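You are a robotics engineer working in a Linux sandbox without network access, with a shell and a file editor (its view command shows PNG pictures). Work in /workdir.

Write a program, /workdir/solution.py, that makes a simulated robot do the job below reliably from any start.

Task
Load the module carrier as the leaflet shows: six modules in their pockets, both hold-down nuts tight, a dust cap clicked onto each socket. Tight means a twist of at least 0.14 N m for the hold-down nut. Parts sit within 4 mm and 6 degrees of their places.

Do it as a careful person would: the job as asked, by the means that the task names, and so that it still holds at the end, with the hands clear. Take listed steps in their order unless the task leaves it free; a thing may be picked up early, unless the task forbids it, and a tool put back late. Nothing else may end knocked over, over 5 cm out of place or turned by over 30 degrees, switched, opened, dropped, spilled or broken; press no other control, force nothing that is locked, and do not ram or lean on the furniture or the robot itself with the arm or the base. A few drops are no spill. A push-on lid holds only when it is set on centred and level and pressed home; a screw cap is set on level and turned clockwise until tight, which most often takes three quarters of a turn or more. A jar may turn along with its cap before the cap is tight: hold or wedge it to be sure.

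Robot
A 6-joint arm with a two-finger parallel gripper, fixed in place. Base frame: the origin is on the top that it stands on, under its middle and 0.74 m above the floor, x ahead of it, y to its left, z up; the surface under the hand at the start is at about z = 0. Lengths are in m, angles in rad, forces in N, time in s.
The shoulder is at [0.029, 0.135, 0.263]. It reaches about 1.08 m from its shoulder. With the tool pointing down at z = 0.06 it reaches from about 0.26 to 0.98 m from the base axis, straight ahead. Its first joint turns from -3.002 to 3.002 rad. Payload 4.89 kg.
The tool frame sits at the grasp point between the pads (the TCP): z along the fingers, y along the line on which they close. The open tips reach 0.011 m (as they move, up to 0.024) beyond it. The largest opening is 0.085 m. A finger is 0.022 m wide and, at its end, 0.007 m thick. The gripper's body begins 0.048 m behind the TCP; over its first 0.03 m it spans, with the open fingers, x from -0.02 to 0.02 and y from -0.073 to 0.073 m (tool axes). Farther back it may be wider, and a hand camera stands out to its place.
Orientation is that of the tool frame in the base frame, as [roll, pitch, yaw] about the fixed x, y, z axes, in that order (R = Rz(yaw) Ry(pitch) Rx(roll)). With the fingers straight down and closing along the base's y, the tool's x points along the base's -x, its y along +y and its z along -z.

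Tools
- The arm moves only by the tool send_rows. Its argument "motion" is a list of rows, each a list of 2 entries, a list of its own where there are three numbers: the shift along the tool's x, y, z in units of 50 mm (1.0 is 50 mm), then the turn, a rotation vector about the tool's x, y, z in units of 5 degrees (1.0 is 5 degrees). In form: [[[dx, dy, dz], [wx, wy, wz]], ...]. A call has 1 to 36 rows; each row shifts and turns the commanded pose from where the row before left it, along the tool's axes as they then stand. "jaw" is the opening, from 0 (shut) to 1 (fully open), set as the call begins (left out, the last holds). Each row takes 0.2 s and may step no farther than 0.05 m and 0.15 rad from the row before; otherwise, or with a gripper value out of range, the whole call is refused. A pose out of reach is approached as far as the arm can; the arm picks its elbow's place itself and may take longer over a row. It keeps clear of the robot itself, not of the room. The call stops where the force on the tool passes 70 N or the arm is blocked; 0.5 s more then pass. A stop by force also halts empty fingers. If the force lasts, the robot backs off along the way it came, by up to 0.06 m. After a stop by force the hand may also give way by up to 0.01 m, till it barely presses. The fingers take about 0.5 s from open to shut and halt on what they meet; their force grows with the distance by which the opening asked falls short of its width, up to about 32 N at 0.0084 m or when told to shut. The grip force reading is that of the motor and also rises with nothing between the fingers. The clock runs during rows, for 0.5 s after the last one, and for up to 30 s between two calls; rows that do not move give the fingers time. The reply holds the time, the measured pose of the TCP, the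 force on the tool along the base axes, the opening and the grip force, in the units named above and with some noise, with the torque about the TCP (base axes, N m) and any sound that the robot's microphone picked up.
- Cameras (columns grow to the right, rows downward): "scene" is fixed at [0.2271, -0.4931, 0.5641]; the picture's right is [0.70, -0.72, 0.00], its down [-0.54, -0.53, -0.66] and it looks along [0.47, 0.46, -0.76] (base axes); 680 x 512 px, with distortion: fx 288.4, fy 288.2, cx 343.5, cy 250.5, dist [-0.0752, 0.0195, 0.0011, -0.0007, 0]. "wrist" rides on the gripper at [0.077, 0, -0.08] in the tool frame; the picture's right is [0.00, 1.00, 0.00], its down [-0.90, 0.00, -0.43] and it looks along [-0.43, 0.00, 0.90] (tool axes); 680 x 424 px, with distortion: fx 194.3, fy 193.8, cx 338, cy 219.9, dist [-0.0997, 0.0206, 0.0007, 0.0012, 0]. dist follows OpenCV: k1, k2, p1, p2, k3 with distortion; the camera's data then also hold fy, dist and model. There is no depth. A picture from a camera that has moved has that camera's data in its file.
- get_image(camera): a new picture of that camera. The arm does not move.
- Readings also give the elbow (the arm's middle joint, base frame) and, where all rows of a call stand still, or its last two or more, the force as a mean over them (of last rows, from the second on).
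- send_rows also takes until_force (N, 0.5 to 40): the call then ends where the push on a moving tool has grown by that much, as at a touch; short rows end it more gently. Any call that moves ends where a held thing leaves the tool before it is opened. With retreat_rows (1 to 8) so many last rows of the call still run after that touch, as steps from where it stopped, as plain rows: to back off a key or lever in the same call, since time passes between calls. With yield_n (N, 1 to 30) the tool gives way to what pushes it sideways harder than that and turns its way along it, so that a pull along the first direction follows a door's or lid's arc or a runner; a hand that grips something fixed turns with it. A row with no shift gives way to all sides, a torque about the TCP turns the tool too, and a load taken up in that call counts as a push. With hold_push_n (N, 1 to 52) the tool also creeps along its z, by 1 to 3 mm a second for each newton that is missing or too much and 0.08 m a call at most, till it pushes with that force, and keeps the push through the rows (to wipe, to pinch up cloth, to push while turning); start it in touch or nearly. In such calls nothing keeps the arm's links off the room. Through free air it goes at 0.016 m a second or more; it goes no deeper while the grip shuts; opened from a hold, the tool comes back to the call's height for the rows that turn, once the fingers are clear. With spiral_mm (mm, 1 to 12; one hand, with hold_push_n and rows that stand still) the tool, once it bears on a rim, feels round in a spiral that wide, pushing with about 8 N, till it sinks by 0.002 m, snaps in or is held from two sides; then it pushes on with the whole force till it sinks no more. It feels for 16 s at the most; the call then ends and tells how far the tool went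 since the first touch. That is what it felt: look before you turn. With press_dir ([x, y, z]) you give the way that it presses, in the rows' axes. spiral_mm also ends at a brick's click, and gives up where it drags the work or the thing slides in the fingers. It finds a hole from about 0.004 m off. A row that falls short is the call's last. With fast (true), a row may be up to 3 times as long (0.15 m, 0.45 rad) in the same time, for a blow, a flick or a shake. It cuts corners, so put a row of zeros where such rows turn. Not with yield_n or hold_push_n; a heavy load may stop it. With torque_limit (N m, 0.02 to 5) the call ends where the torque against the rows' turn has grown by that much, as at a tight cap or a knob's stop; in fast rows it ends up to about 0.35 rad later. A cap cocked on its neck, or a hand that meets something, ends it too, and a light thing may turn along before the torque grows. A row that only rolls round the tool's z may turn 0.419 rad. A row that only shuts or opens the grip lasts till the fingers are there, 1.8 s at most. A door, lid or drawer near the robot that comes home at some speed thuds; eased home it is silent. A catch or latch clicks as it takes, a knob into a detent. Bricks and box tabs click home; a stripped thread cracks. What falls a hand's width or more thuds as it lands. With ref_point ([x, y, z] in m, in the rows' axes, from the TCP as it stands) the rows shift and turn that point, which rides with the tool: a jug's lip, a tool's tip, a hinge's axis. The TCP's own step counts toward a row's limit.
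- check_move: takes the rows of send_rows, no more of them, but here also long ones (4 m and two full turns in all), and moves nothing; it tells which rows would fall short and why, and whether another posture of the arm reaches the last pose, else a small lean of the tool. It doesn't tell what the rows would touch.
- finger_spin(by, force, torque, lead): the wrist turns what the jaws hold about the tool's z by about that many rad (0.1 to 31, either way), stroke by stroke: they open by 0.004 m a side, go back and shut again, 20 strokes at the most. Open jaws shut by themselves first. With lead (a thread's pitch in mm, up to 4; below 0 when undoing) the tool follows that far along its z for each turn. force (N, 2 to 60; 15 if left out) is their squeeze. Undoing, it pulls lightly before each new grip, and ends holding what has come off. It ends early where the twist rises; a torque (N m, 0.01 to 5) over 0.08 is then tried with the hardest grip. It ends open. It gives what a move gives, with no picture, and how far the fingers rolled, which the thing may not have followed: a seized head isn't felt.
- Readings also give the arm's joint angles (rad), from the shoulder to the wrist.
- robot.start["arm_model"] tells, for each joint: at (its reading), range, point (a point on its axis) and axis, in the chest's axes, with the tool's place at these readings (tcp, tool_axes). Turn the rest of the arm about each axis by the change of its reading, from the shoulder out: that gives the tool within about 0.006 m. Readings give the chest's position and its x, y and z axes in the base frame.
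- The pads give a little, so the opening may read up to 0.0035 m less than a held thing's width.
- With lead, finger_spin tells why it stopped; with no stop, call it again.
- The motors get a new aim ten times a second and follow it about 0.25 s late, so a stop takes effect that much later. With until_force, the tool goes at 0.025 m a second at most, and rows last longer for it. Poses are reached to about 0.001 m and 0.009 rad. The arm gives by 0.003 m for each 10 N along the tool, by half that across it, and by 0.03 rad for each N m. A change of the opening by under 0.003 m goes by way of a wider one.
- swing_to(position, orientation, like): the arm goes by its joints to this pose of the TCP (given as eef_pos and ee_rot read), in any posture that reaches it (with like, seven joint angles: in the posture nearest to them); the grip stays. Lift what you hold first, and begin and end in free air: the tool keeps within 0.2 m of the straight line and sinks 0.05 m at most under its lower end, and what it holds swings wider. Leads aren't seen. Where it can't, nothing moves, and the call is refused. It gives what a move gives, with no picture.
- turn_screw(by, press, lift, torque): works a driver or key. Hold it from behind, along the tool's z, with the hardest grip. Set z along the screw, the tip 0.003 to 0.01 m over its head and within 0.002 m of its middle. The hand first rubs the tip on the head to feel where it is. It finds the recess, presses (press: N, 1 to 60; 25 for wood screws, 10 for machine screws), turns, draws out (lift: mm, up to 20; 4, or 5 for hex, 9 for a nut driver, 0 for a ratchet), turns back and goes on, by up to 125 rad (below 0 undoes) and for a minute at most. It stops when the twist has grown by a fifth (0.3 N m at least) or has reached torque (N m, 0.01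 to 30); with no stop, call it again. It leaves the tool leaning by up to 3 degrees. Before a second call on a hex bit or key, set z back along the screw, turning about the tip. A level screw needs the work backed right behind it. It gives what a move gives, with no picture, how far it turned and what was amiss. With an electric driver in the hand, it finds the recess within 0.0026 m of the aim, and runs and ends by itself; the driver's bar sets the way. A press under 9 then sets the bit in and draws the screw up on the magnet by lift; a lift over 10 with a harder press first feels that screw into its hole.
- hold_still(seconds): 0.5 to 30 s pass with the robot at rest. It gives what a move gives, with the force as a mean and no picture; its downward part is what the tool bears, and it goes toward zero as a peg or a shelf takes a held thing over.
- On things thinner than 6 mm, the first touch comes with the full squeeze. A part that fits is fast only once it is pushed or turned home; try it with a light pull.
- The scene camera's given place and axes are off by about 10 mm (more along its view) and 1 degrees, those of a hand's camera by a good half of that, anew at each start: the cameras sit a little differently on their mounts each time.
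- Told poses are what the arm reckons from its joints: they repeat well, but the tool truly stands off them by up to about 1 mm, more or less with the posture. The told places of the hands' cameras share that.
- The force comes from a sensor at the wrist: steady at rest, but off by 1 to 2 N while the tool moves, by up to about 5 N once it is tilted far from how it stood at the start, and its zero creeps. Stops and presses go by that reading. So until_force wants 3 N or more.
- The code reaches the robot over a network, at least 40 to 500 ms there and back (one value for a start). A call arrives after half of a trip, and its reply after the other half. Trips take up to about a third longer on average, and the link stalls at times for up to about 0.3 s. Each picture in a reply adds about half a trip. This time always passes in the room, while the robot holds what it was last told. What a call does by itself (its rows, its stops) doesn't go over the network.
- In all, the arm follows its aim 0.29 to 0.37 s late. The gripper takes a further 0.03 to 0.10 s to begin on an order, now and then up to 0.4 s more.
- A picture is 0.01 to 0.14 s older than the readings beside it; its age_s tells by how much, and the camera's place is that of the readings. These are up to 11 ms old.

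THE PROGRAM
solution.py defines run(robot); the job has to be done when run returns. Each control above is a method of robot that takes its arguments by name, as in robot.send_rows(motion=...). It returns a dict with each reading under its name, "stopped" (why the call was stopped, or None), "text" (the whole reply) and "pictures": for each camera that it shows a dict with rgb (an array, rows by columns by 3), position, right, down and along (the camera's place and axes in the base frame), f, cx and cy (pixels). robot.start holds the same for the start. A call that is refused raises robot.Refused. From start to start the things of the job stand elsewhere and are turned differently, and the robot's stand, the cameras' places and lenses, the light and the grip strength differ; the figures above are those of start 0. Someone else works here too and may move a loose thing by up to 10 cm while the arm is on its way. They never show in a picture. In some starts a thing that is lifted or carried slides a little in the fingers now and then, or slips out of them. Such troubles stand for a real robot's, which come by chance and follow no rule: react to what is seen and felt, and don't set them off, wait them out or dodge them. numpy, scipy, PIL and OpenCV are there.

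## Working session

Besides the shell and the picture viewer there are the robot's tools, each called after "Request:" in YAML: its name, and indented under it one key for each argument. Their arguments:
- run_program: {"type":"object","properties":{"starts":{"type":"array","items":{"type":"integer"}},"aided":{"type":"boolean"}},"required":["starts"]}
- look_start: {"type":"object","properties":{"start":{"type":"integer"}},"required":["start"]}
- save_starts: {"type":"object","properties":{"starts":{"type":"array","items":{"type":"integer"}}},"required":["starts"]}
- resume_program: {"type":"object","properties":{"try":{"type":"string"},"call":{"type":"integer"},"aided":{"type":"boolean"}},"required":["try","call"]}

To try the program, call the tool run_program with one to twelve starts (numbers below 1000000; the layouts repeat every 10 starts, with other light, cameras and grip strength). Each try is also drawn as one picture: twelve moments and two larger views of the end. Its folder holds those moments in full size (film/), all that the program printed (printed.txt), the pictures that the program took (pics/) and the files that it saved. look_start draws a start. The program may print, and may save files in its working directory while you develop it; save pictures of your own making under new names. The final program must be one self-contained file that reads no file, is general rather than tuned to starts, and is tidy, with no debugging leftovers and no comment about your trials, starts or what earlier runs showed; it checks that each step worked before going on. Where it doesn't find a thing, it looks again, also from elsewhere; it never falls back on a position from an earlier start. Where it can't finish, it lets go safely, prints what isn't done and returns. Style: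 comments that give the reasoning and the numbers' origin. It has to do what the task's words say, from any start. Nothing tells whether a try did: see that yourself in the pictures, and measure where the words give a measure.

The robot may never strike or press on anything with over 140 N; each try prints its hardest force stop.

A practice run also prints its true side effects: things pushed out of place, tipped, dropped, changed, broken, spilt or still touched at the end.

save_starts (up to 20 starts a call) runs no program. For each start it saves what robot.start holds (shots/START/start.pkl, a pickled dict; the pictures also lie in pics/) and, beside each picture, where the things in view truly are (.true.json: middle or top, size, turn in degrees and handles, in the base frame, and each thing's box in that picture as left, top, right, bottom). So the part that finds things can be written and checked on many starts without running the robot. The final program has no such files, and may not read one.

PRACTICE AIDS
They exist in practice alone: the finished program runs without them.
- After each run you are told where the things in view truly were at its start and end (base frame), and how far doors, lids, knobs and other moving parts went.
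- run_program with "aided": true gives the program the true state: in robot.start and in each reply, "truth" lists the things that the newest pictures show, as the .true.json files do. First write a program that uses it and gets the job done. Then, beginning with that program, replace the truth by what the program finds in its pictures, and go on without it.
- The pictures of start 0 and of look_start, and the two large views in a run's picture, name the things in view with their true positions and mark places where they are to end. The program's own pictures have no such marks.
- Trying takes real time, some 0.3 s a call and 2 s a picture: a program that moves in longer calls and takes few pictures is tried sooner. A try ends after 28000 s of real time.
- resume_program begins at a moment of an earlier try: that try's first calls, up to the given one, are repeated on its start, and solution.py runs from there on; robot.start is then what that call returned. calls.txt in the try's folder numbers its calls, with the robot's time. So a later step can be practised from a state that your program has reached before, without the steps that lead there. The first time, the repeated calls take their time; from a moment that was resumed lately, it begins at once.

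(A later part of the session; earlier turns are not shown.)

```bash
cd /workdir && cat src/p4_arm.py src/p5_grips.py
```

```text
# --------------------------------------------------------------------- arm

# Link lengths, from the arm_model that the robot tells.
SHOULDER = np.array([0.06, 0, 0.263])
UPPER_ARM, FOREARM, WRIST_SIDE, WRIST_LINK, HAND_LENGTH = 0.425, 0.392, 0.134, 0.1, 0.242
FULL_OPENING = 0.085
APPROACH = shift(0, 0, -0.07)  # from so far back a part fills the middle of the picture
STILL = [[0, 0, 0], [0, 0, 0]]


def stance(pose):
    """A tool pose as (first joint, radius, height, wrist pitch, swing, roll).

    Straight lines in these terms sweep round the base and never take the
    last joint through its dead zone.
    """
    x, _, z, tcp = pose[:3].T
    wrist = tcp - HAND_LENGTH * z - SHOULDER
    first = np.arctan2(wrist[1], wrist[0]) - np.arcsin(min(WRIST_SIDE / np.hypot(*wrist[:2]), 1))
    out = np.array([np.cos(first), np.sin(first), 0])
    side = np.cross(EZ, out)
    link = unit(np.cross(z, side))
    return np.array([first, (tcp - SHOULDER) @ out, tcp[2], np.arctan2(-link[2], link @ out),
                     np.arccos(z @ side), np.arctan2(-x @ np.cross(z, link), -x @ link)])


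class Postures:
    """The arm at a list of stances: tool poses, joint angles and link balls."""

    def __init__(self, stances):
        first, radius, height, pitch, swing, roll = np.array(stances).T[..., None]
        out = np.cos(first) * EX + np.sin(first) * EY
        side = np.cross(EZ, out)
        link = out * np.cos(pitch) - EZ * np.sin(pitch)
        z = np.cross(side, link) * np.sin(swing) + side * np.cos(swing)
        x = -link * np.cos(roll) - np.cross(z, link) * np.sin(roll)
        tcp = (SHOULDER * (1, 1, 0) + out * radius + EZ * height
               + side * (WRIST_SIDE + HAND_LENGTH * np.cos(swing)))
        self.tools = np.tile(np.eye(4), (len(tcp), 1, 1))
        self.tools[:, :3] = np.stack([x, np.cross(z, x), z, tcp], -1)

        wrist = tcp - HAND_LENGTH * z
        end = wrist - WRIST_LINK * link - WRIST_SIDE * side
        ahead, up = ((end - SHOULDER) * out).sum(1, keepdims=True), end[:, 2:] - SHOULDER[2]
        bend = np.arccos(np.clip((ahead ** 2 + up ** 2 - UPPER_ARM ** 2 - FOREARM ** 2)
                                 / (2 * UPPER_ARM * FOREARM), -1, 1))
        lean = np.arctan2(ahead, up) - np.arctan2(FOREARM * np.sin(bend),
                                                  UPPER_ARM + FOREARM * np.cos(bend))
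        elbow = SHOULDER + UPPER_ARM * (out * np.sin(lean) + EZ * np.cos(lean))
        self.joints = np.hstack([first, lean, bend, lean + bend - pitch, swing, roll])

        def tube(a, b, radius, count):
            return [np.c_[a + (b - a) * s, np.full(len(tcp), radius)]
                    for s in np.linspace(0, 1, count)]

        self.inner = np.stack(tube(SHOULDER + 0 * side, SHOULDER + 0.14 * side, 0.062, 3)
                              + tube(SHOULDER + 0.138 * side, elbow + 0.138 * side, 0.058, 8), 1)
        self.fore = np.stack(tube(elbow, elbow, 0.062, 1) + tube(elbow, end, 0.042, 9), 1)
        self.outer = np.stack(tube(end, end + WRIST_SIDE * side, 0.045, 3)
                              + tube(wrist - 0.015 * z, wrist + 0.1 * z, 0.045, 3), 1)


# Joint limits, drawn in from the told ranges: the upper arm leans back no
# farther than the stand reaches, the elbow stays off full stretch, and it
# folds only so far that the wrist clears the upper arm, as check_move has it.
JOINTS_LOW = np.array([-2.9, -0.3, 0.22, -1.05, 0.35, -3.02])
JOINTS_HIGH = np.array([2.9, 1.9, 2.785, 4.65, 2.8, 3.02])
# The loaded carrier is the highest of the low things; travel stays above it.
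LOW_THINGS = Solid((-2000, -2000, -100), (2000, 2000, 52))
TABLE = Solid((-2000, -2000, -100), (2000, 2000, 0))
TRAVEL_MARGINS = np.array([12, 10, 8, 5, 3]) * MM  # the room asked for, try by try
GUARDED = 30 * MM  # nearer than this to the robot's body, its own guard is asked too


def hand_balls(opening, load=()):
    """Balls (x, y, z, radius) in the tool frame that cover palm, camera,
    fingers and the points of a load."""
    w, tip = opening / 2 / MM, tip_reach(opening) / MM
    balls = [(0, 0, -72, 28), (0, 0, -108, 39), (85, 0, -92, 25), (50, 0, -118, 15),
             (-55, 0, -115, 25)]
    for s in (1, -1):
        balls += [(x, s * (w + 3.7), tip - 3.7 - back, 3.7)
                  for x in (-7.3, 0, 7.3) for back in (0, 8, 16, 24, 32)]
        balls += [(0, s * (w + 8), tip - 14, 7), (0, s * (w + 8), tip - 26, 7),
                  (0, s * (w + 12), tip - 48, 16), (0, s * (44 + w / 4), -64, 18)]
    return np.array([*(np.array(balls) * MM), *((*point, 0) for point in load)])


def gaps(stances, balls, tall, low):
    """Room to spare at each stance, below zero where there is none. Gives three
    tables: for the joints, for the robot's own body, and for each other solid."""
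    arm = Postures(stances)
    centres = balls[:, :3] @ arm.tools[:, :3, :3].transpose(0, 2, 1) + arm.tools[:, None, :3, 3]
    hand = np.dstack([centres, np.tile(balls[:, 3], (len(centres), 1))])
    moving = np.hstack([hand, arm.outer, arm.fore])
    links = np.hstack([arm.inner, arm.fore])

    def gap(solid, these):
        return (solid.distance(these[..., :3]) - these[..., 3]).min(1)

    between = (np.linalg.norm(hand[:, :, None, :3] - links[:, None, :, :3], axis=-1)
               - hand[:, :, None, 3] - links[:, None, :, 3])
    fold = (JOINTS_HIGH[2] - arm.joints[:, 2]) * FOREARM  # between the wrist and the upper arm
    body = [between.min((1, 2)) - 12 * MM, fold, gap(POLE, links)] + [gap(s, moving) for s in STAND]
    # Tall things are known only to a centimetre or so.
    others = [gap(s, moving) - 15 * MM for s in tall] + [gap(s, hand) for s in low]
    joints = np.minimum(arm.joints - JOINTS_LOW, JOINTS_HIGH - arm.joints)
    return joints, np.array(body).T, np.array(others).T


def fits(poses, balls, tall, low):
    joints, body, others = gaps([stance(pose) for pose in poses], balls, tall, low)
    return joints.min() > 0 and body.min() > 3 * MM and others.min() > 0.4 * MM


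def find_way(start, goal, back, clear):
    """Stances from start to goal with clear legs between them, or None.

    The search (A*) sets out from start, or from the stance back behind it. It
    changes one term at a time, to its value at either end or to a handy one;
    needless corners are then left out.
    """
    handy = [[(start[0] + goal[0]) / 2], [start[1] + 0.04, start[1] + 0.09, 0.3, 0.42, 0.56, 0.72],
             [0.1, 0.13, 0.17, 0.24, 0.33], [0], [np.pi / 2], []]
    weights = np.array([0.6, 1, 2, 0.25, 0.25, 0.1])  # about the hand's path for a unit of each
    queue, seen = [(0, 0, [start]), (1, 0.1, [start, back])], set()
    while queue and len(seen) < 300:
        _, cost, way = heapq.heappop(queue)
        here = way[-1]
        if here in seen or (len(way) > 1 and not clear(way[-2], here)):
            continue
        seen.add(here)
        if clear(here, goal):
            way.append(goal)
            for k in range(len(way) - 2, 0, -1):
                if clear(way[k - 1], way[k + 1]):
                    del way[k]
            return way
        for k in range(6):
            for value in [start[k], goal[k]] + handy[k]:
                there = (*here[:k], value, *here[k + 1:])
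                spent = cost + weights[k] * abs(value - here[k]) + 0.02
                left = np.abs(np.subtract(there, goal)) @ weights
                heapq.heappush(queue, (spent + left, spent, way + [there]))
    return None


def strides(a, b):
    """Lengths and angles of the steps from poses a to poses b."""
    cosines = ((a[..., :3, :3] * b[..., :3, :3]).sum((-1, -2)) - 1) / 2
    return np.linalg.norm((b - a)[..., :3, 3], axis=-1), np.arccos(np.clip(cosines, -1, 1))


def stepped(way, step=0.036, angle=0.13):
    """Stances along a way, a row apart. Each corner comes twice, so that the
    lagging arm does not cut it."""
    stances = [way[0]]
    for a, b in zip(way, way[1:]):
        tools = Postures(np.linspace(a, b, 21)).tools
        lengths, angles = strides(tools[:-1], tools[1:])
        count = int(np.ceil(20 * max(lengths.max() / step, angles.max() / angle) - 1e-3))
        stances += [*np.linspace(a, b, count + 1)[1:], b]
    return np.array(stances)


class Arm:
    """Turns poses into rows and keeps the newest readings."""

    def __init__(self, robot):
        self.robot = robot
        self.clicked = False
        self.read(robot.start)
        self.trail = [self.tool]  # the poses of the last free move, as far as it got

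    def read(self, reply):
        self.tool = frame(Rotation.from_euler("xyz", reply["ee_rot"]).as_matrix(), reply["eef_pos"])
        self.opening = float(np.clip(reply["opening"], 0, FULL_OPENING))
        self.clicked |= any(word in str(reply.get("heard")) for word in ("snap", "click"))
        return reply

    def call(self, control, **arguments):
        try:
            return getattr(self.robot, control)(**arguments)
        except self.robot.Refused as refusal:
            raise Trouble(f"{control} was refused: {refusal}") from refusal

    def rows(self, poses):
        """The robot rounds each row's shift to 0.1 mm, so the next row has to make up for that."""
        rows, here = [], self.tool
        for pose in poses:
            step = offset(here, pose)
            step[:3] = step[:3].round(4)
            here = here @ nudge(step)
            rows.append([(step[:3] / 0.05).tolist(), (step[3:] / (5 * DEG)).tolist()])
        return rows

    def send(self, rows, opening=None, **options):
        if opening is not None:
            options["jaw"] = min(opening / FULL_OPENING, 1.0)
        for first in range(0, len(rows), 36):
            reply = self.read(self.call("send_rows", motion=rows[first:first + 36], **options))
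            if reply["stopped"]:
                break
        return reply

    def line(self, goal, step, start=None):
        """Poses on the straight way to goal."""
        start = self.tool if start is None else start
        whole = offset(start, goal)
        count = int(max(np.linalg.norm(whole[:3]) / step, np.linalg.norm(whole[3:]) / 0.08)) + 1
        return [start @ nudge(whole * (k + 1) / count) for k in range(count)]

    def near(self, goal, length, angle):
        miss = offset(self.tool, goal)
        return np.linalg.norm(miss[:3]) < length and np.linalg.norm(miss[3:]) < angle

    def follow(self, poses, opening=None):
        """A free move; the still rows let the arm settle before the next picture."""
        reply = self.send(self.rows(poses) + [STILL] * 2, opening)
        self.trail = poses[:1 + np.argmin([apart(pose, self.tool) for pose in poses])]
        if reply["stopped"] or not self.near(poses[-1], 6 * MM, 0.04):
            raise Trouble(f"a move ended early ({reply['stopped']})")

    def move(self, goal, step=0.025):
        self.follow(self.line(goal, step))

    def rise(self, height, step=0.015):
        self.move(shift(0, 0, height) @ self.tool, step)

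    def feel(self, goal, force):
        """Go slowly toward goal until something pushes back; tells if it did."""
        return bool(self.send(self.rows(self.line(goal, 4 * MM)), until_force=force)["stopped"])

    def jaws(self, opening):
        self.send([STILL], opening)

    def pinch(self, width):
        """Grip with full force, which comes 8.4 mm short of a part's width. Told to shut,
        fingers that find nothing would swing their tips into the table."""
        self.jaws(max(width - 10 * MM, 0))

    def allows(self, stances):
        """Whether the robot's own guard against meeting itself lets a way pass."""
        picks = np.unique(np.linspace(1, len(stances) - 1, 36).round().astype(int))
        poses = Postures(stances[picks]).tools
        return "would fall short" not in self.call("check_move", motion=self.rows(poses))

    def reaches(self, pose, balls):
        """Close to the robot's body its guard has the last word on a pose."""
        goal = stance(pose)
        if gaps([goal], balls, [], [TABLE])[1].min() > GUARDED:
            return True
        start = stance(self.tool)
        middle = [np.array([c[0], 0.55, 0.25, 0, np.pi / 2, c[5]]) for c in (start, goal)]
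        return self.allows(stepped([start, *middle, stance(pose @ shift(0, 0, -0.1)), goal]))

    def travel(self, goal, tall, low, load=(), opening=None):
        """Go to a pose by a short way that is clear."""
        balls = np.vstack([hand_balls(self.opening, load), hand_balls(opening or self.opening)])
        ends = np.array([self.tool, goal])
        low = [s for s in low if s.distance(ends[:, :3, 3]).min() < 0.2] + [TABLE, LOW_THINGS]
        start, finish, back = (tuple(stance(pose)) for pose in (*ends, self.tool @ APPROACH))
        end_joints, *tables = gaps([start, finish], balls, tall, low)
        end_gaps, refused = np.hstack(tables), set()

        def clear(margin, a, b):
            # No gap may be tighter than the margin or than at the ends. Only near the
            # ends, where the things are freshly seen, may the way run low.
            stances = stepped([a, b], 0.018)
            joints, *tables = gaps(stances, balls, tall, low)
            lengths, angles = strides(Postures(stances).tools[:, None], ends)
            need = np.tile(end_gaps.min(0), (len(stances), 1))
            need[:, -1] = (end_gaps[:, -1] + np.maximum(lengths + 0.08 * angles - 0.1, 0)).min(1)
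            return ((a, b) not in refused
                    and (np.hstack(tables) > np.minimum(need, margin) - 1 * MM).all()
                    and (joints > np.minimum(end_joints.min(0), 0) - 0.01).all())

        for margin in TRAVEL_MARGINS:
            way = find_way(start, finish, back, functools.partial(clear, margin))
            if way is None:
                continue
            stances = stepped(way)
            tight = [leg for leg in zip(way, way[1:])
                     if gaps(stepped(leg), balls, [], low)[1].min() < GUARDED]
            if not tight or self.allows(stances):
                return self.follow(Postures(stances[1:]).tools, opening)
            refused.update(tight)
        raise Trouble("no clear way to the next pose")


# ------------------------------------------------------------------- grips

DOWN = turn(EX * np.pi)
FINGER_PLAY = 12 * MM  # the jaws open this much wider than the part
UPRIGHT = 31 * DEG  # a part goes into its place only in a grip that leans less
LEANS = np.array([0, 8, -8, 15, -15, 22, -22, 30, -30, 38, 45, 52, 60]) * DEG


class Grip:
    """A pinch on two opposite faces of a part; tool is the hand in the part's frame.

    The hand may lean about the line on which it closes (above zero: camera
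    on top). The fingers' lowest corner stays at the height floor, and moves
    from the side of the face to its middle as the lean nears 45 degrees.
    """

    def __init__(self, middle, floor, heading, width, lean, cost):
        corner = np.copysign(11 * MM, -lean)
        self.tool = (flat(*middle, heading, floor) @ shift(corner * np.cos(2 * lean), 0, 0) @ DOWN
                     @ turn(EY * lean) @ shift(-corner, 0, -tip_reach(width)))
        self.width, self.lean = width, lean
        self.opening = min(width + FINGER_PLAY, FULL_OPENING)
        self.cost = cost + abs(lean) / (10 * DEG) * (1 if lean > 0 else 1.2)
        self.pinch = np.abs(self.tool[:3, 1]) > 0.99  # the part's axis along which the pads close


def grips(middle, floor, faces):
    return [Grip(middle, floor * MM, heading * DEG, width * MM, lean, cost)
            for heading, width, cost in faces for lean in LEANS]


def all_round(width, cost):
    return [(heading, width, cost) for heading in range(0, 360, 30)]


# A module is held by its socket, with the tips above the components: best by
# the socket's ends, with the camera over the board. A cap is held by its ends
# or sides, and a nut by its hub, above the flange.
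GRIPS = {
    MODULE: grips(SOCKET[:2, 3], 17.5, [(-90, 46, 0), (90, 46, 3), (0, 16, 3.5), (180, 16, 4)]),
    CAP: grips((0, 0), 1.5, [(90, 51.6, 0), (-90, 51.6, 0), (0, 21.6, 1.5), (180, 21.6, 1.5)]),
    NUT: grips((0, 0), 6.5, all_round(27, 0))}
# A nut's height on its thread is seen to 2 mm, so the tips that spin it keep 4 mm above its flange.
SPINS = [grip for grip in grips((0, 0), 8.5, all_round(27, 0)) if grip.lean == 0]
STROKE = 4.4  # the roll that fits into the rows of one call, which then has one zero for its torque
# Rougher pinches are enough to drag a part into reach: askew on the socket or
# the cap, across the module's board, or on its coil.
DRAGS = {
    MODULE: (grips((26 * MM, -19 * MM), 1.5, [(0, 73, 0), (180, 73, 0)])
             + grips(SOCKET[:2, 3], 17.5, all_round(49, 1))
             + grips((-26 * MM, -26 * MM), 11.8, all_round(19, 4))),
    CAP: grips((0, 0), 1.5, all_round(56, 3)),
    NUT: grips((0, 0), 1.5, all_round(48, 3))}
# Turns about the upright that leave a part the same.
SAME = {MODULE: [np.eye(4)], CAP: [np.eye(4), turn(EZ * np.pi)],
        NUT: [turn(EZ * k * 30 * DEG) for k in range(12)]}
```

```bash
cd /workdir && cat src/p6_scene.py
```

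```text
# ----------------------------------------------------------- what is where

FOUND = 0.42  # the share of edges that has to agree; chance alone gives up to a third


class Part:
    """A part at a pose; a fallen one does not lie flat and face up on the table."""

    def __init__(self, model, pose, fallen=False):
        self.model, self.pose, self.fallen = model, pose, fallen
        self.middle = apply(pose, 11 * MM * EZ)


class Place:
    """Where a part belongs. seat is its pose there in the carrier's frame, or
    for a cap in that of the module under it; mouth is how far above the seat
    the part first meets the rim."""

    def __init__(self, name, model, seat, mouth, under=None):
        self.name, self.model, self.seat, self.mouth, self.under = name, model, seat, mouth, under
        self.filled = self.fastened = self.done = False
        self.troubles = 0

    def pose(self, carrier):
        return (self.under.pose(carrier) if self.under else carrier) @ self.seat


def round_about(pose, length):
    """A pose and its neighbours on the table, as guesses for a fit."""
    return [shift(x * length, y * length, 0) @ pose for x, y in
            ((0, 0), (1, 0), (-1, 0), (0, 1), (0, -1), (1, 1), (-1, -1), (1, -1), (-1, 1))]


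def tumbled(model, guess):
    """The ways in which a part that fell may lie about a level guess."""
    if model is MODULE:
        return [guess @ turn(tilt * 10 * DEG) for tilt in (0 * EX, EX, -EX, EY, -EY)]
    poses = []
    for rest in RESTS[model]:
        headings = 1 if rest % 180 == 0 else 2 if model is CAP else 12
        for yaw in np.arange(headings) * 2 * np.pi / headings:
            pose = guess @ turn(EZ * yaw) @ turn(EX * rest * DEG) @ shift(0, 0, -9 * MM)
            poses.append(shift(0, 0, guess[2, 3] - model.lowest(pose)) @ pose)
    return poses


def in_line(view, a, b):
    """How far part b's middle is from the line of sight through that of a."""
    return np.linalg.norm(np.cross(unit(a.middle - view.eye), b.middle - view.eye))


class Scene:
    """Finds the things of the job and keeps track of them."""

    def __init__(self, arm):
        self.arm = arm
        self.mount_error = np.zeros(6)
        self.carrier = None
        self.leaflet = []
        # Until the leaflet is found it could stand anywhere, 0.265 m high.
        self.tall = [Solid((-2000, -2000, 0), (2000, 2000, 265))]
        self.places, self.loose = [], []
        self.table = []  # spots that are known to be on the table
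        self.dropped = set()  # kinds of part of which one may lie fallen
        self.differences = []  # between the tool's reading and its pose by the hand pictures

    def loaded(self, but=None):
        return [Part(place.model, place.pose(self.carrier))
                for place in self.places if place.filled and place is not but]

    def screens(self, but=None):
        return self.leaflet + [solid for part in self.loaded(but)
                               for solid in placed(part.model.solids, part.pose)]

    def low(self, near=None, but=None):
        """Solids of the carrier, the leaflet's foot and the parts; loose ones with 2 mm to spare."""
        if self.carrier is None:
            return []
        solids = placed(CARRIER.solids, self.carrier) + placed(self.leaflet[:1], np.eye(4), 4)
        for parts, grow in ((self.loaded(), 0), (self.loose, 2)):
            solids += [solid for part in parts if part is not but
                       for solid in placed(part.model.solids, part.pose, grow)]
        return [s for s in solids if near is None or s.distance(near[:3, 3]) < 0.2]

    def picture(self):
        """A hand picture. The next move starts from the very pose that it was taken
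        from; the readings show where the tool is from the camera's told place."""
        arm = self.arm
        view = View(arm.call("get_image", camera="wrist")["pictures"]["wrist"], arm.opening, self.mount_error)
        self.differences.append(offset(view.tool, arm.tool)[:3])
        arm.tool = view.tool @ shift(*np.median(self.differences, 0))
        return view

    def overview(self):
        return View(self.arm.call("get_image", camera="scene")["pictures"]["scene"])

    def look_at(self, spot, distance, roll=None):
        """A picture of a spot (x, y) from a clear pose, with the wrist rolled about so."""
        roll = stance(self.arm.tool)[5] if roll is None else roll
        balls, aim = hand_balls(FULL_OPENING), np.r_[spot, 0.01]
        options = []
        for lean, heading, back in itertools.product((0, 20, 40, 55, -20), range(0, 360, 20), (0, 0.1)):
            pose = (flat(*spot, heading * DEG, 0.01) @ DOWN @ turn(EY * lean * DEG)
                    @ shift(0, 0, -distance - back))
            blocked = hidden(STAND + self.leaflet, apply(pose, MOUNT[:3, 3]), aim)
            options.append((abs(lean) / 15 + abs(stance(pose)[5] - roll) + 50 * back + 20 * blocked, pose))
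        for pose, in cheapest(options):
            if fits([pose], balls, self.tall, [LOW_THINGS]) and self.arm.reaches(pose, balls):
                self.arm.travel(pose, self.tall, self.low(), opening=FULL_OPENING)
                return self.picture()
        raise Trouble("no clear pose to look from")

    # Getting the bearings

    def find_carrier(self):
        """The first, rough find. Gives the pictures that were used."""
        arm = self.arm
        arm.rise(max(0, 0.31 - arm.tool[2, 3]), 0.025)
        home = stance(arm.tool)
        for sweep, roll in ((0, 0), (0.4, 1.5), (-0.4, -1.5), (0, 2.8)):
            if roll:
                arm.travel(Postures([np.r_[home[0] + sweep, home[1:5], roll]]).tools[0], self.tall, [])
            views = [self.overview(), self.picture()]
            guess, _ = find_large(views, carrier_looks(), (0.15, 0), 0.85)
            try:
                views.append(self.look_at(guess[:2, 3], 0.3))
            except Trouble:
                continue
            guess, _ = find_near(views[-1:], carrier_looks(), guess)
            pose, score = best_fit(views[-1], CARRIER, round_about(guess, 6 * MM), FREE)
            if score > FOUND:
                self.carrier = level(pose)
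                return views
        raise Trouble("the carrier was not found")

    def find_leaflet(self, views):
        """The leaflet stands near the carrier; look round until two searches agree."""
        roll, before = stance(self.arm.tool)[5], None
        for turns in (1, 0.5, 1.5, 0.25):
            views.append(self.look_at(self.carrier[:2, 3], 0.3, wrap(roll + turns * np.pi)))
            pose, score = find_large(views, LEAFLET_LOOKS, self.carrier[:2, 3], 0.55)
            if score > 0.55 or (score > 0.3 and before is not None and apart(before, pose) < 0.04):
                return pose
            before = pose
        raise Trouble("the leaflet was not found")

    def stand_leaflet(self, pose):
        self.leaflet = placed(LEAFLET_SOLIDS, pose)
        # Its foot counts as a low thing: the fingers may have to feel for a part beside it.
        self.tall = self.leaflet[1:] + [WALL.at(pose)]

    def calibrate(self):
        """Four views of the carrier, a quarter turn apart, show how the camera really sits.
        They are taken over its two ends in turn: from one spot, a turned camera
        could not be told from a turned carrier."""
        for _ in range(3):
            views = [self.look_at(apply(self.carrier, EX * x)[:2], 0.16, roll)
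                     for x, roll in ((0.06, -2.3), (-0.06, -0.8), (0.06, 0.8), (-0.06, 2.3))]
            steps = [offset(self.carrier, find_near([view], carrier_looks(), self.carrier)[0])
                     for view in views]
            self.mount_error, carrier = calibrate(views, self.carrier @ nudge(np.mean(steps, 0)),
                                                  self.leaflet)
            checks = [fit(view, CARRIER, carrier, RESTING, self.leaflet) for view in views]
            if (all(score > 0.6 and apart(pose, carrier) < 1.5 * MM for pose, score in checks)
                    and np.linalg.norm(self.mount_error[3:]) < 2.5 * DEG):
                self.carrier = carrier
                return views
            # Most likely the carrier was moved between the pictures.
            self.mount_error = np.zeros(6)
            self.carrier, _ = find_large(views[-1:], carrier_looks(), self.carrier[:2, 3], 0.15)
        raise Trouble("the hand camera could not be calibrated")

    def get_bearings(self):
        views = self.find_carrier()
        leaflet = self.find_leaflet(views)
        self.stand_leaflet(leaflet)
        views = views[2:] + self.calibrate()
        for view in views:
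            view.correct(self.mount_error)
        closer, score = find_near(views, LEAFLET_LOOKS, leaflet)
        self.stand_leaflet(closer if score > 0.35 else leaflet)

        # The leaflet fills the far row first, or the left one as seen by its reader.
        if np.cos(yaw_of(self.carrier) - yaw_of(leaflet) - 45 * DEG) < 0:
            self.carrier = self.carrier @ turn(EZ * np.pi)
        pockets = [Place(f"module {k + 1}", MODULE, pose, CARRIER_TOP - POCKET_FLOOR)
                   for k, pose in enumerate(POCKETS)]
        studs = [Place(f"nut {k + 1}", NUT, stud @ shift(0, 0, NUT_START), STUD_TOP - CARRIER_TOP - NUT_START)
                 for k, stud in enumerate(STUDS)]
        sockets = [Place(f"cap {k + 1}", CAP, CAP_SEAT, 8 * MM, pocket) for k, pocket in enumerate(pockets)]
        self.places = pockets + studs + sockets
        self.table = list(apply(self.carrier, CARRIER.hull)[:, :2])
        for view in views[-4:]:
            self.notice(view, self.carrier[:2, 3], 0.45)

    # Loose parts

    def on_carrier(self, part):
        return CARRIER.solids[0].at(self.carrier).distance(np.r_[part.middle[:2], 0.01]) < 0

    def measure(self, view, model, guess):
        """(score, part) for a part that lies flat on the table near the guess."""
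        pose, score = best_fit(view, model, round_about(guess, 4 * MM)[:5], screens=self.leaflet)
        part = Part(model, shift(*pose[:2, 3], 0) if model is NUT else level(pose))
        return 0 if self.on_carrier(part) else score, part

    def propped(self, view, part):
        """Whether there is something beside or under a part that it could lie on."""
        others = [other for other in self.loose
                  if other.model is not part.model or in_line(view, part, other) > part.model.radius]
        solids = placed(CARRIER.solids, self.carrier) + self.leaflet + [
            solid for other in others for solid in placed(other.model.solids, other.pose)]
        return any(solid.distance(np.r_[part.middle[:2], 0.01]) < part.model.radius for solid in solids)

    def measure_fallen(self, view, model, guesses):
        """The same for a part that lies on its side or back, or, where something can
        prop it, any way. With more freedom any fit is better, so the score is marked down."""
        propped = self.propped(view, Part(model, guesses[0]))
        if not propped and (model is MODULE or model.lowest(guesses[0]) > 5 * MM):
            return 0, None
        spread = FREE if model is MODULE else PROPPED if propped else FALLEN
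        found = sorted((fit(view, model, guess, spread, self.leaflet) for guess in guesses),
                       key=lambda result: -result[1])
        if propped:
            found += [fit(view, model, pose, FREE, self.leaflet, 3 * MM) for pose, _ in found[:2]]
        score, pose = max(((score - 0.1 if model.lowest(pose) > -6 * MM else 0, pose)
                           for pose, score in found), key=lambda result: result[0])
        if tilt_of(pose) < 4 * DEG and pose[2, 3] < 4 * MM:
            return self.measure(view, model, level(pose))
        return score, Part(model, pose, fallen=True)

    def detect_fallen(self, view, model, centre, half, screens, rivals):
        """(score, part) for what may be fallen parts. rivals are those found flat: from
        afar a fallen fit can mimic them, so only a poor one close by is challenged."""
        options = []
        for rise in (0, 20 * MM):
            for guess in candidates(view, model, centre, half, rise, screens):
                distance = np.linalg.norm(guess[:3, 3] - view.eye)
                scores = [score for score, part in rivals
                          if in_line(view, Part(model, guess), part) < 0.4 * model.radius]
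                challenged = scores and max(scores) < 0.8 and distance < 0.24
                if challenged or (not scores and self.lacking(model) and distance < 0.45):
                    options.append(self.measure_fallen(view, model, tumbled(model, guess)))
        return options

    def detect(self, view, model, centre, half):
        """The loose parts of one kind that a picture shows within half of centre."""
        loaded = [part for part in self.loaded() if part.model is model]
        screens = self.leaflet + [solid for part in loaded for solid in placed(model.solids, part.pose)]
        known = [part for part in self.loose
                 if part.model is model and np.abs(part.middle[:2] - centre).max() < half]
        guesses = [part.pose for part in known if not part.fallen]
        options = [self.measure(view, model, guess)
                   for guess in guesses + candidates(view, model, centre, half, 0, screens)]
        if model in self.dropped:
            rivals = [option for option in options if option[0] > FOUND] + [(0, part) for part in known]
            options += self.detect_fallen(view, model, centre, half, screens, rivals)
            options += [self.measure_fallen(view, model, [part.pose]) for part in known if part.fallen]
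        found = []
        for score, part in sorted(options, key=lambda option: -option[0]):
            if (score > FOUND and all(in_line(view, part, other) > 8 * MM for other in loaded)
                    and all(in_line(view, part, other) > 0.4 * model.radius for other in found)):
                found.append(part)
        return found

    def plain(self, view, spots):
        """Which spots (x, y) the view shows near and steeply enough to find a part there."""
        points = np.c_[np.reshape(spots, (-1, 2)), np.full(np.size(spots) // 2, 0.01)]
        corners = points[:, None] + np.c_[grid((0, 0), 0.035, 0.035), np.zeros(9)]
        distance = np.linalg.norm(points - view.eye, axis=1)
        return view.shows(corners, self.leaflet).all(1) & (distance < min(0.5, 1.7 * view.eye[2]))

    def notice(self, view, centre, half):
        """Bring the list of loose parts up to date with a hand picture."""
        fresh = [part for model in (MODULE, NUT, CAP)
                 for part in self.detect(view, model, centre, half + 0.05)
                 if np.linalg.norm(part.middle - view.eye) < 0.6]
        self.table += [part.middle[:2] for part in fresh]

        def outdated(old):
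            spot = old.middle[:2]
            renewed = any(new.model is old.model and apart(old.pose, new.pose) < old.model.radius
                          for new in fresh)
            return renewed or (np.abs(spot - centre).max() < half and self.plain(view, spot)[0])

        self.loose = fresh + [old for old in self.loose if not outdated(old)]
        # There are no spare parts, so the weakest fallen ones beyond the need are illusions.
        for part in self.loose[::-1]:
            if part.fallen and self.surplus(part.model) > 0:
                self.loose.remove(part)

    def surplus(self, model):
        """How many more such parts are known than are still needed."""
        return (sum(part.model is model for part in self.loose)
                - sum(place.model is model and not place.filled for place in self.places))

    def lacking(self, model):
        return self.surplus(model) < 0

    def survey(self, models):
        """Look where the scene camera hints at parts, then at the rest of the
        table round the carrier, until all such parts are known."""
        if not any(map(self.lacking, models)):
            return
        middle = self.carrier[:2, 3]
        overview = self.overview()
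        hints = [part.middle[:2] for model in models for part in self.detect(overview, model, middle, 0.75)
                 if all(apart(part.pose, other.pose) > 0.04 for other in self.loose)]
        cells = sorted(grid(middle, 0.66, 0.06), key=lambda cell: np.linalg.norm(cell - middle))
        cells = [cell for cell in cells if np.linalg.norm(cell - middle) < 0.66 and all(
            solid.distance(np.r_[cell, 0.05]) > 0.02 for solid in STAND + self.tall)]
        spots = np.array(hints + cells)
        while any(map(self.lacking, models)) and len(spots):
            # The hand stays within 0.45 m of the carrier, well off the side walls.
            aim = middle + (spots[0] - middle) * min(1, 0.45 / (np.linalg.norm(spots[0] - middle) + MM))
            spots = spots[1:]
            try:
                view = self.look_at(aim, 0.22)
            except Trouble:
                continue
            self.notice(view, aim, 0.4)
            spots = spots[~self.plain(view, spots)]

    # The carrier and what is on it

    def track_carrier(self, view, screens=()):
        """The carrier is loose, so it is measured anew for each part, and
        searched for within the 10 cm by which someone may have moved it."""
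        pose, score = best_fit(view, CARRIER, round_about(self.carrier, 6 * MM), RESTING,
                               self.screens() + list(screens))
        if score < 0.65:
            screens = self.leaflet + list(screens)
            looks = carrier_looks(sum(part.model is MODULE for part in self.loaded()))
            guess, _ = find_large([view], looks, self.carrier[:2, 3], 0.12,
                                  yaw_of(self.carrier) + np.arange(-6, 7) * 7.5 * DEG, screens)
            pose, score = best_fit(view, CARRIER, round_about(guess, 6 * MM), RESTING, screens)
        if score < 0.55:
            raise Trouble("the carrier does not show")
        self.carrier = pose

    def seated(self, view, place, screens=()):
        """The pose of the part in its place, or None if it does not show there
        within the task's 4 mm and 6 degrees. A nut may be anywhere on its thread."""
        seat = place.pose(self.carrier)
        model, spread, guesses = place.model, LYING, round_about(seat, 2 * MM)[:5]
        if model is MODULE:
            model, spread = SEATED, RESTING
        if model is NUT:
            spread, guesses = THREADED, [shift(0, 0, z * MM) @ seat for z in (0, -4, 4, -8)]
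        pose, score = best_fit(view, model, guesses, spread, self.screens(but=place) + list(screens), 3 * MM)
        miss = offset(seat, pose) * (1, 1, 0.4 if model is NUT else 1, 1, 1, 1)
        # A hand with a cap hides much of a module; a bare socket can pass for 0.4 of a cap.
        shows = score > (FOUND if model is SEATED else 0.5)
        if shows and np.linalg.norm(miss[:3]) < 4 * MM and np.linalg.norm(miss[3:]) < 6 * DEG:
            return pose
        return None

    def aim(self, view, place, screens=()):
        """The pose of a place, measured in this picture."""
        self.track_carrier(view, screens)
        if place.under:
            pose = self.seated(view, place.under, screens)
            if pose is None:
                raise Trouble(f"{place.under.name} does not show in its pocket")
            place.under.seat = inv(self.carrier) @ pose
        pose = place.pose(self.carrier)
        return level(pose, pose[2, 3])
```

```bash
cd /workdir && cat dev/dbg.py; ls runs/032_start84; grep -nE '!!|TIGHT|=====|recover|FALLEN|seated.*False' runs/032_start84/log.txt | head -80; cat runs/032_start84/printed.txt | head -60
```

```text
# ---- development tracing (not part of the final program)
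import time, traceback
np.set_printoptions(precision=1, suppress=True, linewidth=250)
class Spy:
    def __init__(s, r): s.r = r; s.start = r.start; s.Refused = r.Refused; s.truth = []; s.n = 0; s.clock = 0; s.pic = 0
    def __getattr__(s, k):
        f = getattr(s.r, k)
        def g(**kw):
            r = f(**kw); s.n += 1; s.last = r
            if 'truth' in r and k == 'get_image': s.truth = r['truth']
            if k == 'get_image': s.pic += 1
            s.clock = r.get('clock', s.clock)
            if 'torque_limit' in kw: log('    stroke', len(kw['motion']), r['eef_pos'], r['ft_force'], r['wrist_torque'][2], 'j', r['joint angles'][-1], r['opening'], str(r['stopped'])[:40], r.get('heard', ''))
            elif k == 'finger_spin' or 'spiral_mm' in kw or 'hold_push_n' in kw: log('   ', k, ' | '.join(l for l in r['text'].split('\n') if not l.startswith(('chest', 'elbow', 'joint', 'clock', 'ee_rot'))))
            elif r.get('stopped') or r.get('heard'): log('   stop', str(r.get('stopped'))[:60], r.get('heard', ''), r.get('ft_force'))
            return r
        return g
LOG = open('log.txt', 'w')
def log(*a): print('%3d %4.0f p%d' % (SPY.n, SPY.clock, SPY.pic), *a, file=LOG, flush=True)
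def P(p): return '(%.4f %.4f %.4f y%.1f t%.1f)' % (*p[:3, 3], yaw_of(p) / DEG, tilt_of(p) / DEG)
def O(o): return str(np.r_[o[:3] * 1e3, o[3:] / DEG])
MID = {'module': 0.015, 'cap': 0.0107, 'nut': 0.0113, 'carrier': 0.02}
def truth(model, pose):
    key = {'module': 'control', 'cap': 'cap', 'nut': 'nut', 'carrier': 'carrier'}[model.name]
    c = apply(pose, EZ * MID[model.name]); T = [a for a in SPY.truth if key in a['name']]
    if not T: return ''
    a = min(T, key=lambda a: np.linalg.norm(c - a['centre'])); per = {'module': 360, 'nut': 1e-3}.get(model.name, 180)
    return 'err %s yaw %.1f truetilt %s' % ((c - a['centre']) * 1e3, (yaw_of(pose) / DEG - a['yaw'] + per / 2) % per - per / 2, a['tilt'])
def trace(cls, name, after):
    if not hasattr(cls, name): return
    f = getattr(cls, name)
    def g(self, *a, **k):
        t = time.process_time()
        try: r = f(self, *a, **k)
        except Trouble as e:
            if not getattr(e, 'seen', 0): log('!!', name, e); e.seen = 1
            raise
        m = after(self, r, *a, **k); t = time.process_time() - t
        if m is not None: log(name, m, '[%.1fs]' % t if t > 1.5 else '')
        return r
    setattr(cls, name, g)
def G(g): return 'w%.0f lean%.0f h%.0f' % (g.width * 1e3, g.lean / DEG, np.arctan2(-g.tool[0, 1], g.tool[1, 1]) / DEG)
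SC = []
_bf = best_fit
def best_fit(*a, **k):
    r = _bf(*a, **k); SC.append(r); return r
trace(Scene, 'find_carrier', lambda s, r: P(s.carrier) + ' %.2f' % SC[-1][1])
trace(Scene, 'find_leaflet', lambda s, r, v: P(r @ shift(0, .0965, 0)) + ' views %d' % len(v))
trace(Scene, 'stand_leaflet', lambda s, r, p: P(p @ shift(0, .0965, 0)))
trace(Scene, 'calibrate', lambda s, r: '%s %s %s' % (s.mount_error * 1e3, P(s.carrier), truth(CARRIER, s.carrier)))
def L(p): return p.model.name[0] + ('F' if p.fallen else '') + '(%.3f %.3f)' % tuple(p.pose[:2, 3])
trace(Scene, 'notice', lambda s, r, *a: ''.join(sorted(p.model.name[0] for p in s.loose)) + ' '.join([''] + ['FALLEN ' + P(p.pose) + truth(p.model, p.pose) for p in s.loose if p.fallen]))
trace(Scene, 'survey', lambda s, r, *a: ' '.join(map(L, s.loose)))
trace(Scene, 'track_carrier', lambda s, r, *a: P(s.carrier) + ' %.2f' % SC[-1][1])
trace(Planner, 'plan', lambda s, r, *a: '%s %s %s %s %s %s' % (r.action, r.part.model.name, P(r.part.pose), G(r.grip), 'goal ' + P(r.goal) if r.action != 'put' else '', truth(r.part.model, r.part.pose)))
trace(Job, 'take', lambda s, r, p: 'held-nominal %s %.2f op %.4f' % (O(offset(inv(p.grip.tool), s.held.pose)), SC[-1][1], s.arm.opening))
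trace(Job, 'check_hold', lambda s, r, v: '%s held-nominal %s %s' % (['%.2f' % q[1] for q in SC[-2:]], O(offset(inv(s.held.grip.tool), s.held.pose)), truth(s.held.model, s.arm.tool @ s.held.pose)))
trace(Job, 'lower', lambda s, r, g, m: 'short %.1f xy %s' % (s.short_of(g) * 1e3, O(offset(g, s.arm.tool @ s.held.pose))))
trace(Scene, 'seated', lambda s, r, v, pl, *a: '%s %s %s %.2f %s' % (pl.name, r is not None, O(offset(pl.pose(s.carrier), SC[-1][0])), SC[-1][1], truth(pl.model, SC[-1][0])))
trace(Job, 'step', lambda s, r, pl: '======== %s fastened %s' % (pl.name, pl.fastened))
def TR(): return ' '.join('%s(%.3f %.3f %.3f y%s t%s)' % (a['name'][:6], *a['centre'], a['yaw'], a['tilt']) for a in SPY.truth if a['tilt'] > 3 and a['name'] != 'leaflet')
for _n in ('recover', 'rearrange', 'set_down', 'tighten', 'take_off', 'review', 'press', 'set_aside', 'find_dropped', 'put', 'approach', 'withdraw'): trace(Job, _n, lambda s, r, *a, n=_n: None if n in ('put', 'approach') else TR())
_follow = Arm.follow
def follow(s, poses, opening=None):
    try: return _follow(s, poses, opening)
    except Trouble: log('   miss', O(offset(poses[-1], s.tool)), 'goal', P(poses[-1]), np.round(stance(poses[-1]), 2).tolist(), 'rows', len(poses), SPY.last['text'].replace('\n', ' | ')[:600]); raise
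Arm.follow = follow
trace(Arm, 'travel', lambda s, r, *a, **k: None)
_run = run
def run(robot):
    global SPY
    SPY = Spy(robot)
    try: _run(SPY)
    except Exception: log(traceback.format_exc()); print(traceback.format_exc()[-600:])
    log('end')
calls.txt
film
film.png
log.txt
pics
printed.txt
solution.py
28: 43  138 p19 step ======== module 1 fastened False [1.5s]
41: 59  171 p24 step ======== module 2 fastened False [1.6s]
54: 75  204 p29 step ======== module 3 fastened False 
67: 94  241 p34 step ======== module 4 fastened False [2.8s]
80:110  276 p39 step ======== module 5 fastened False [1.6s]
93:136  323 p44 step ======== module 6 fastened False [1.9s]
124:202  555 p51 !! tighten nut 1 did not turn: stopped in row 2: the force on the tool passed its limit at 70 N (the readings are from after the stop); the commanded pose is now the measured one
125:205  561 p51 recover  
128:207  563 p52 seated module 2 False [-3.   3.9  1.1  0.  -0.   2.7] 0.38 err [  1.2  -0.5 -11.4] yaw 0.7 truetilt 18 
129:207  563 p52 seated module 3 False [ 1.4  5.8  0.6  0.  -0.   2.1] 0.31 err [  4.5  -1.1 -12.8] yaw 1.1 truetilt 18 
135:208  563 p53 seated module 2 False [-0.5  2.3  0.2  0.  -0.  -1.1] 0.26 err [  1.8  -3.4 -12.3] yaw -3.1 truetilt 18 
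137:210  569 p54 seated module 2 False [-1.1  2.6  1.2  0.  -0.   1. ] 0.37 err [  1.7  -2.2 -10.9] yaw -0.9 truetilt 18 
138:210  569 p54 !! step module 2 does not show in its place
139:214  575 p55 notice ccccccmn FALLEN (0.5904 0.0074 0.0190 y-44.1 t19.1)err [-0.2 -1.2 -0.8] yaw -0.1 truetilt 18 [3.2s]
141:214  575 p55 recover tested(0.513 0.086 0.033 y-43.0 t18) tested(0.587 0.012 0.034 y-44.0 t18) [3.3s]
159:305  887 p67 !! take_off nut 1 does not come off
161:310  894 p68 recover tested(0.514 0.084 0.029 y-43.0 t11) [2.5s]
168:345  954 p80 !! take_off nut 1 does not come off
169:350  961 p81 notice ccccccmn FALLEN (0.5147 0.0796 0.0142 y-43.5 t12.0)err [-0.5 -2.1 -0.1] yaw -0.5 truetilt 11 [4.5s]
171:350  961 p81 recover tested(0.513 0.084 0.029 y-43.0 t11) [4.6s]
189:441 1278 p93 !! take_off nut 1 does not come off
190:446 1285 p94 notice ccccccmn FALLEN (0.5127 0.0779 0.0069 y-44.4 t2.1)err [-1.4 -2.6  0.9] yaw -0.4 truetilt 0 [2.1s]
191:446 1285 p94 recover  [2.2s]
198:481 1347 p106 !! take_off nut 1 does not come off
199:486 1355 p107 notice ccccccmn FALLEN (0.5124 0.0796 0.0057 y-44.1 t0.4)err [-0.7 -1.4 -0.3] yaw -0.1 truetilt 0 [2.7s]
200:486 1355 p107 recover  [2.8s]
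218:577 1667 p119 !! take_off nut 1 does not come off
219:582 1675 p120 notice ccccccmn FALLEN (0.5114 0.0783 0.0070 y-44.2 t2.1)err [-1.6 -2.2  1. ] yaw -0.2 truetilt 0 [2.6s]
220:582 1675 p120 recover  [2.7s]
227:617 1737 p132 !! take_off nut 1 does not come off
228:622 1744 p133 notice ccccccmn FALLEN (0.5114 0.0800 0.0057 y-43.9 t0.2)err [-0.6 -2.  -0.3] yaw 0.1 truetilt 0 [3.1s]
229:622 1744 p133 recover  [3.2s]
247:713 2058 p145 !! take_off nut 1 does not come off
248:718 2066 p146 notice ccccccmn FALLEN (0.5108 0.0783 0.0065 y-43.9 t1.6)err [-1.2 -2.3  0.5] yaw 0.1 truetilt 0 [2.7s]
249:718 2066 p146 recover  [2.8s]
256:753 2124 p158 !! take_off nut 1 does not come off
257:758 2132 p159 notice ccccccmn FALLEN (0.5095 0.0802 0.0059 y-43.6 t0.4)err [-0.7 -1.8 -0.1] yaw -0.6 truetilt 0 [2.9s]
258:758 2132 p159 recover  [3.0s]
276:849 2447 p171 !! take_off nut 1 does not come off
nut 1: nut 1 did not turn: stopped in row 2: the force on the tool passed its limit at 70 N (the readings are from after the stop); the commanded pose is now the measured one
module 2: module 2 does not show in its place
TIGHT nut 1 [115.0, 115.0, 113.0, 110.0, 108.0, 105.0, 103.0, 101.0, 98.0] [-0.02, -0.02, -0.01, -0.02, 0.0, -0.01, -0.01]
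module 2: nut 1 does not come off
TIGHT nut 1 [94.0, 94.0, 91.0, 88.0, 86.0, 83.0, 81.0, 78.0, 76.0] [0.0, 0.0, 0.01, 0.02, 0.01, 0.01, 0.01]
module 2: nut 1 does not come off
TIGHT nut 1 [102.0, 102.0, 100.0, 97.0, 95.0, 92.0, 90.0, 87.0, 85.0] [0.0, -0.01, -0.02, -0.01, -0.02, 0.01, 0.02]
module 2: nut 1 does not come off
TIGHT nut 1 [86.0, 86.0, 84.0, 83.0, 81.0, 78.0, 76.0, 73.0, 71.0] [0.02, -0.01, 0.0, 0.01, 0.0, 0.02, 0.01]
module 2: nut 1 does not come off
TIGHT nut 1 [105.0, 105.0, 102.0, 100.0, 97.0, 95.0, 92.0, 90.0, 87.0] [0.02, -0.01, 0.0, 0.02, 0.01, 0.03, 0.04]
module 2: nut 1 does not come off
TIGHT nut 1 [87.0, 88.0, 85.0, 82.0, 80.0, 78.0, 75.0, 73.0, 71.0] [0.05, 0.04, 0.03, 0.02, 0.02, 0.03, 0.0]
module 2: nut 1 does not come off
TIGHT nut 1 [110.0, 110.0, 107.0, 105.0, 102.0, 100.0, 97.0, 95.0, 92.0] [0.01, -0.01, -0.01, -0.02, 0.0, 0.03, 0.03]
module 2: nut 1 does not come off
TIGHT nut 1 [91.0, 91.0, 88.0, 85.0, 83.0, 80.0, 78.0, 75.0, 73.0] [0.01, 0.01, 0.01, 0.02, 0.01, 0.02, 0.03]
module 2: nut 1 does not come off
TIGHT nut 1 [116.0, 116.0, 114.0, 112.0, 109.0, 107.0, 104.0, 101.0, 98.0] [0.01, 0.0, 0.0, 0.0, -0.01, 0.03, 0.03]
module 2: nut 1 does not come off
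Stopped, as module 2 was given up. Not done: module 2, module 3, nut 1, nut 2, cap 1, cap 2, cap 3, cap 4, cap 5, cap 6.
```

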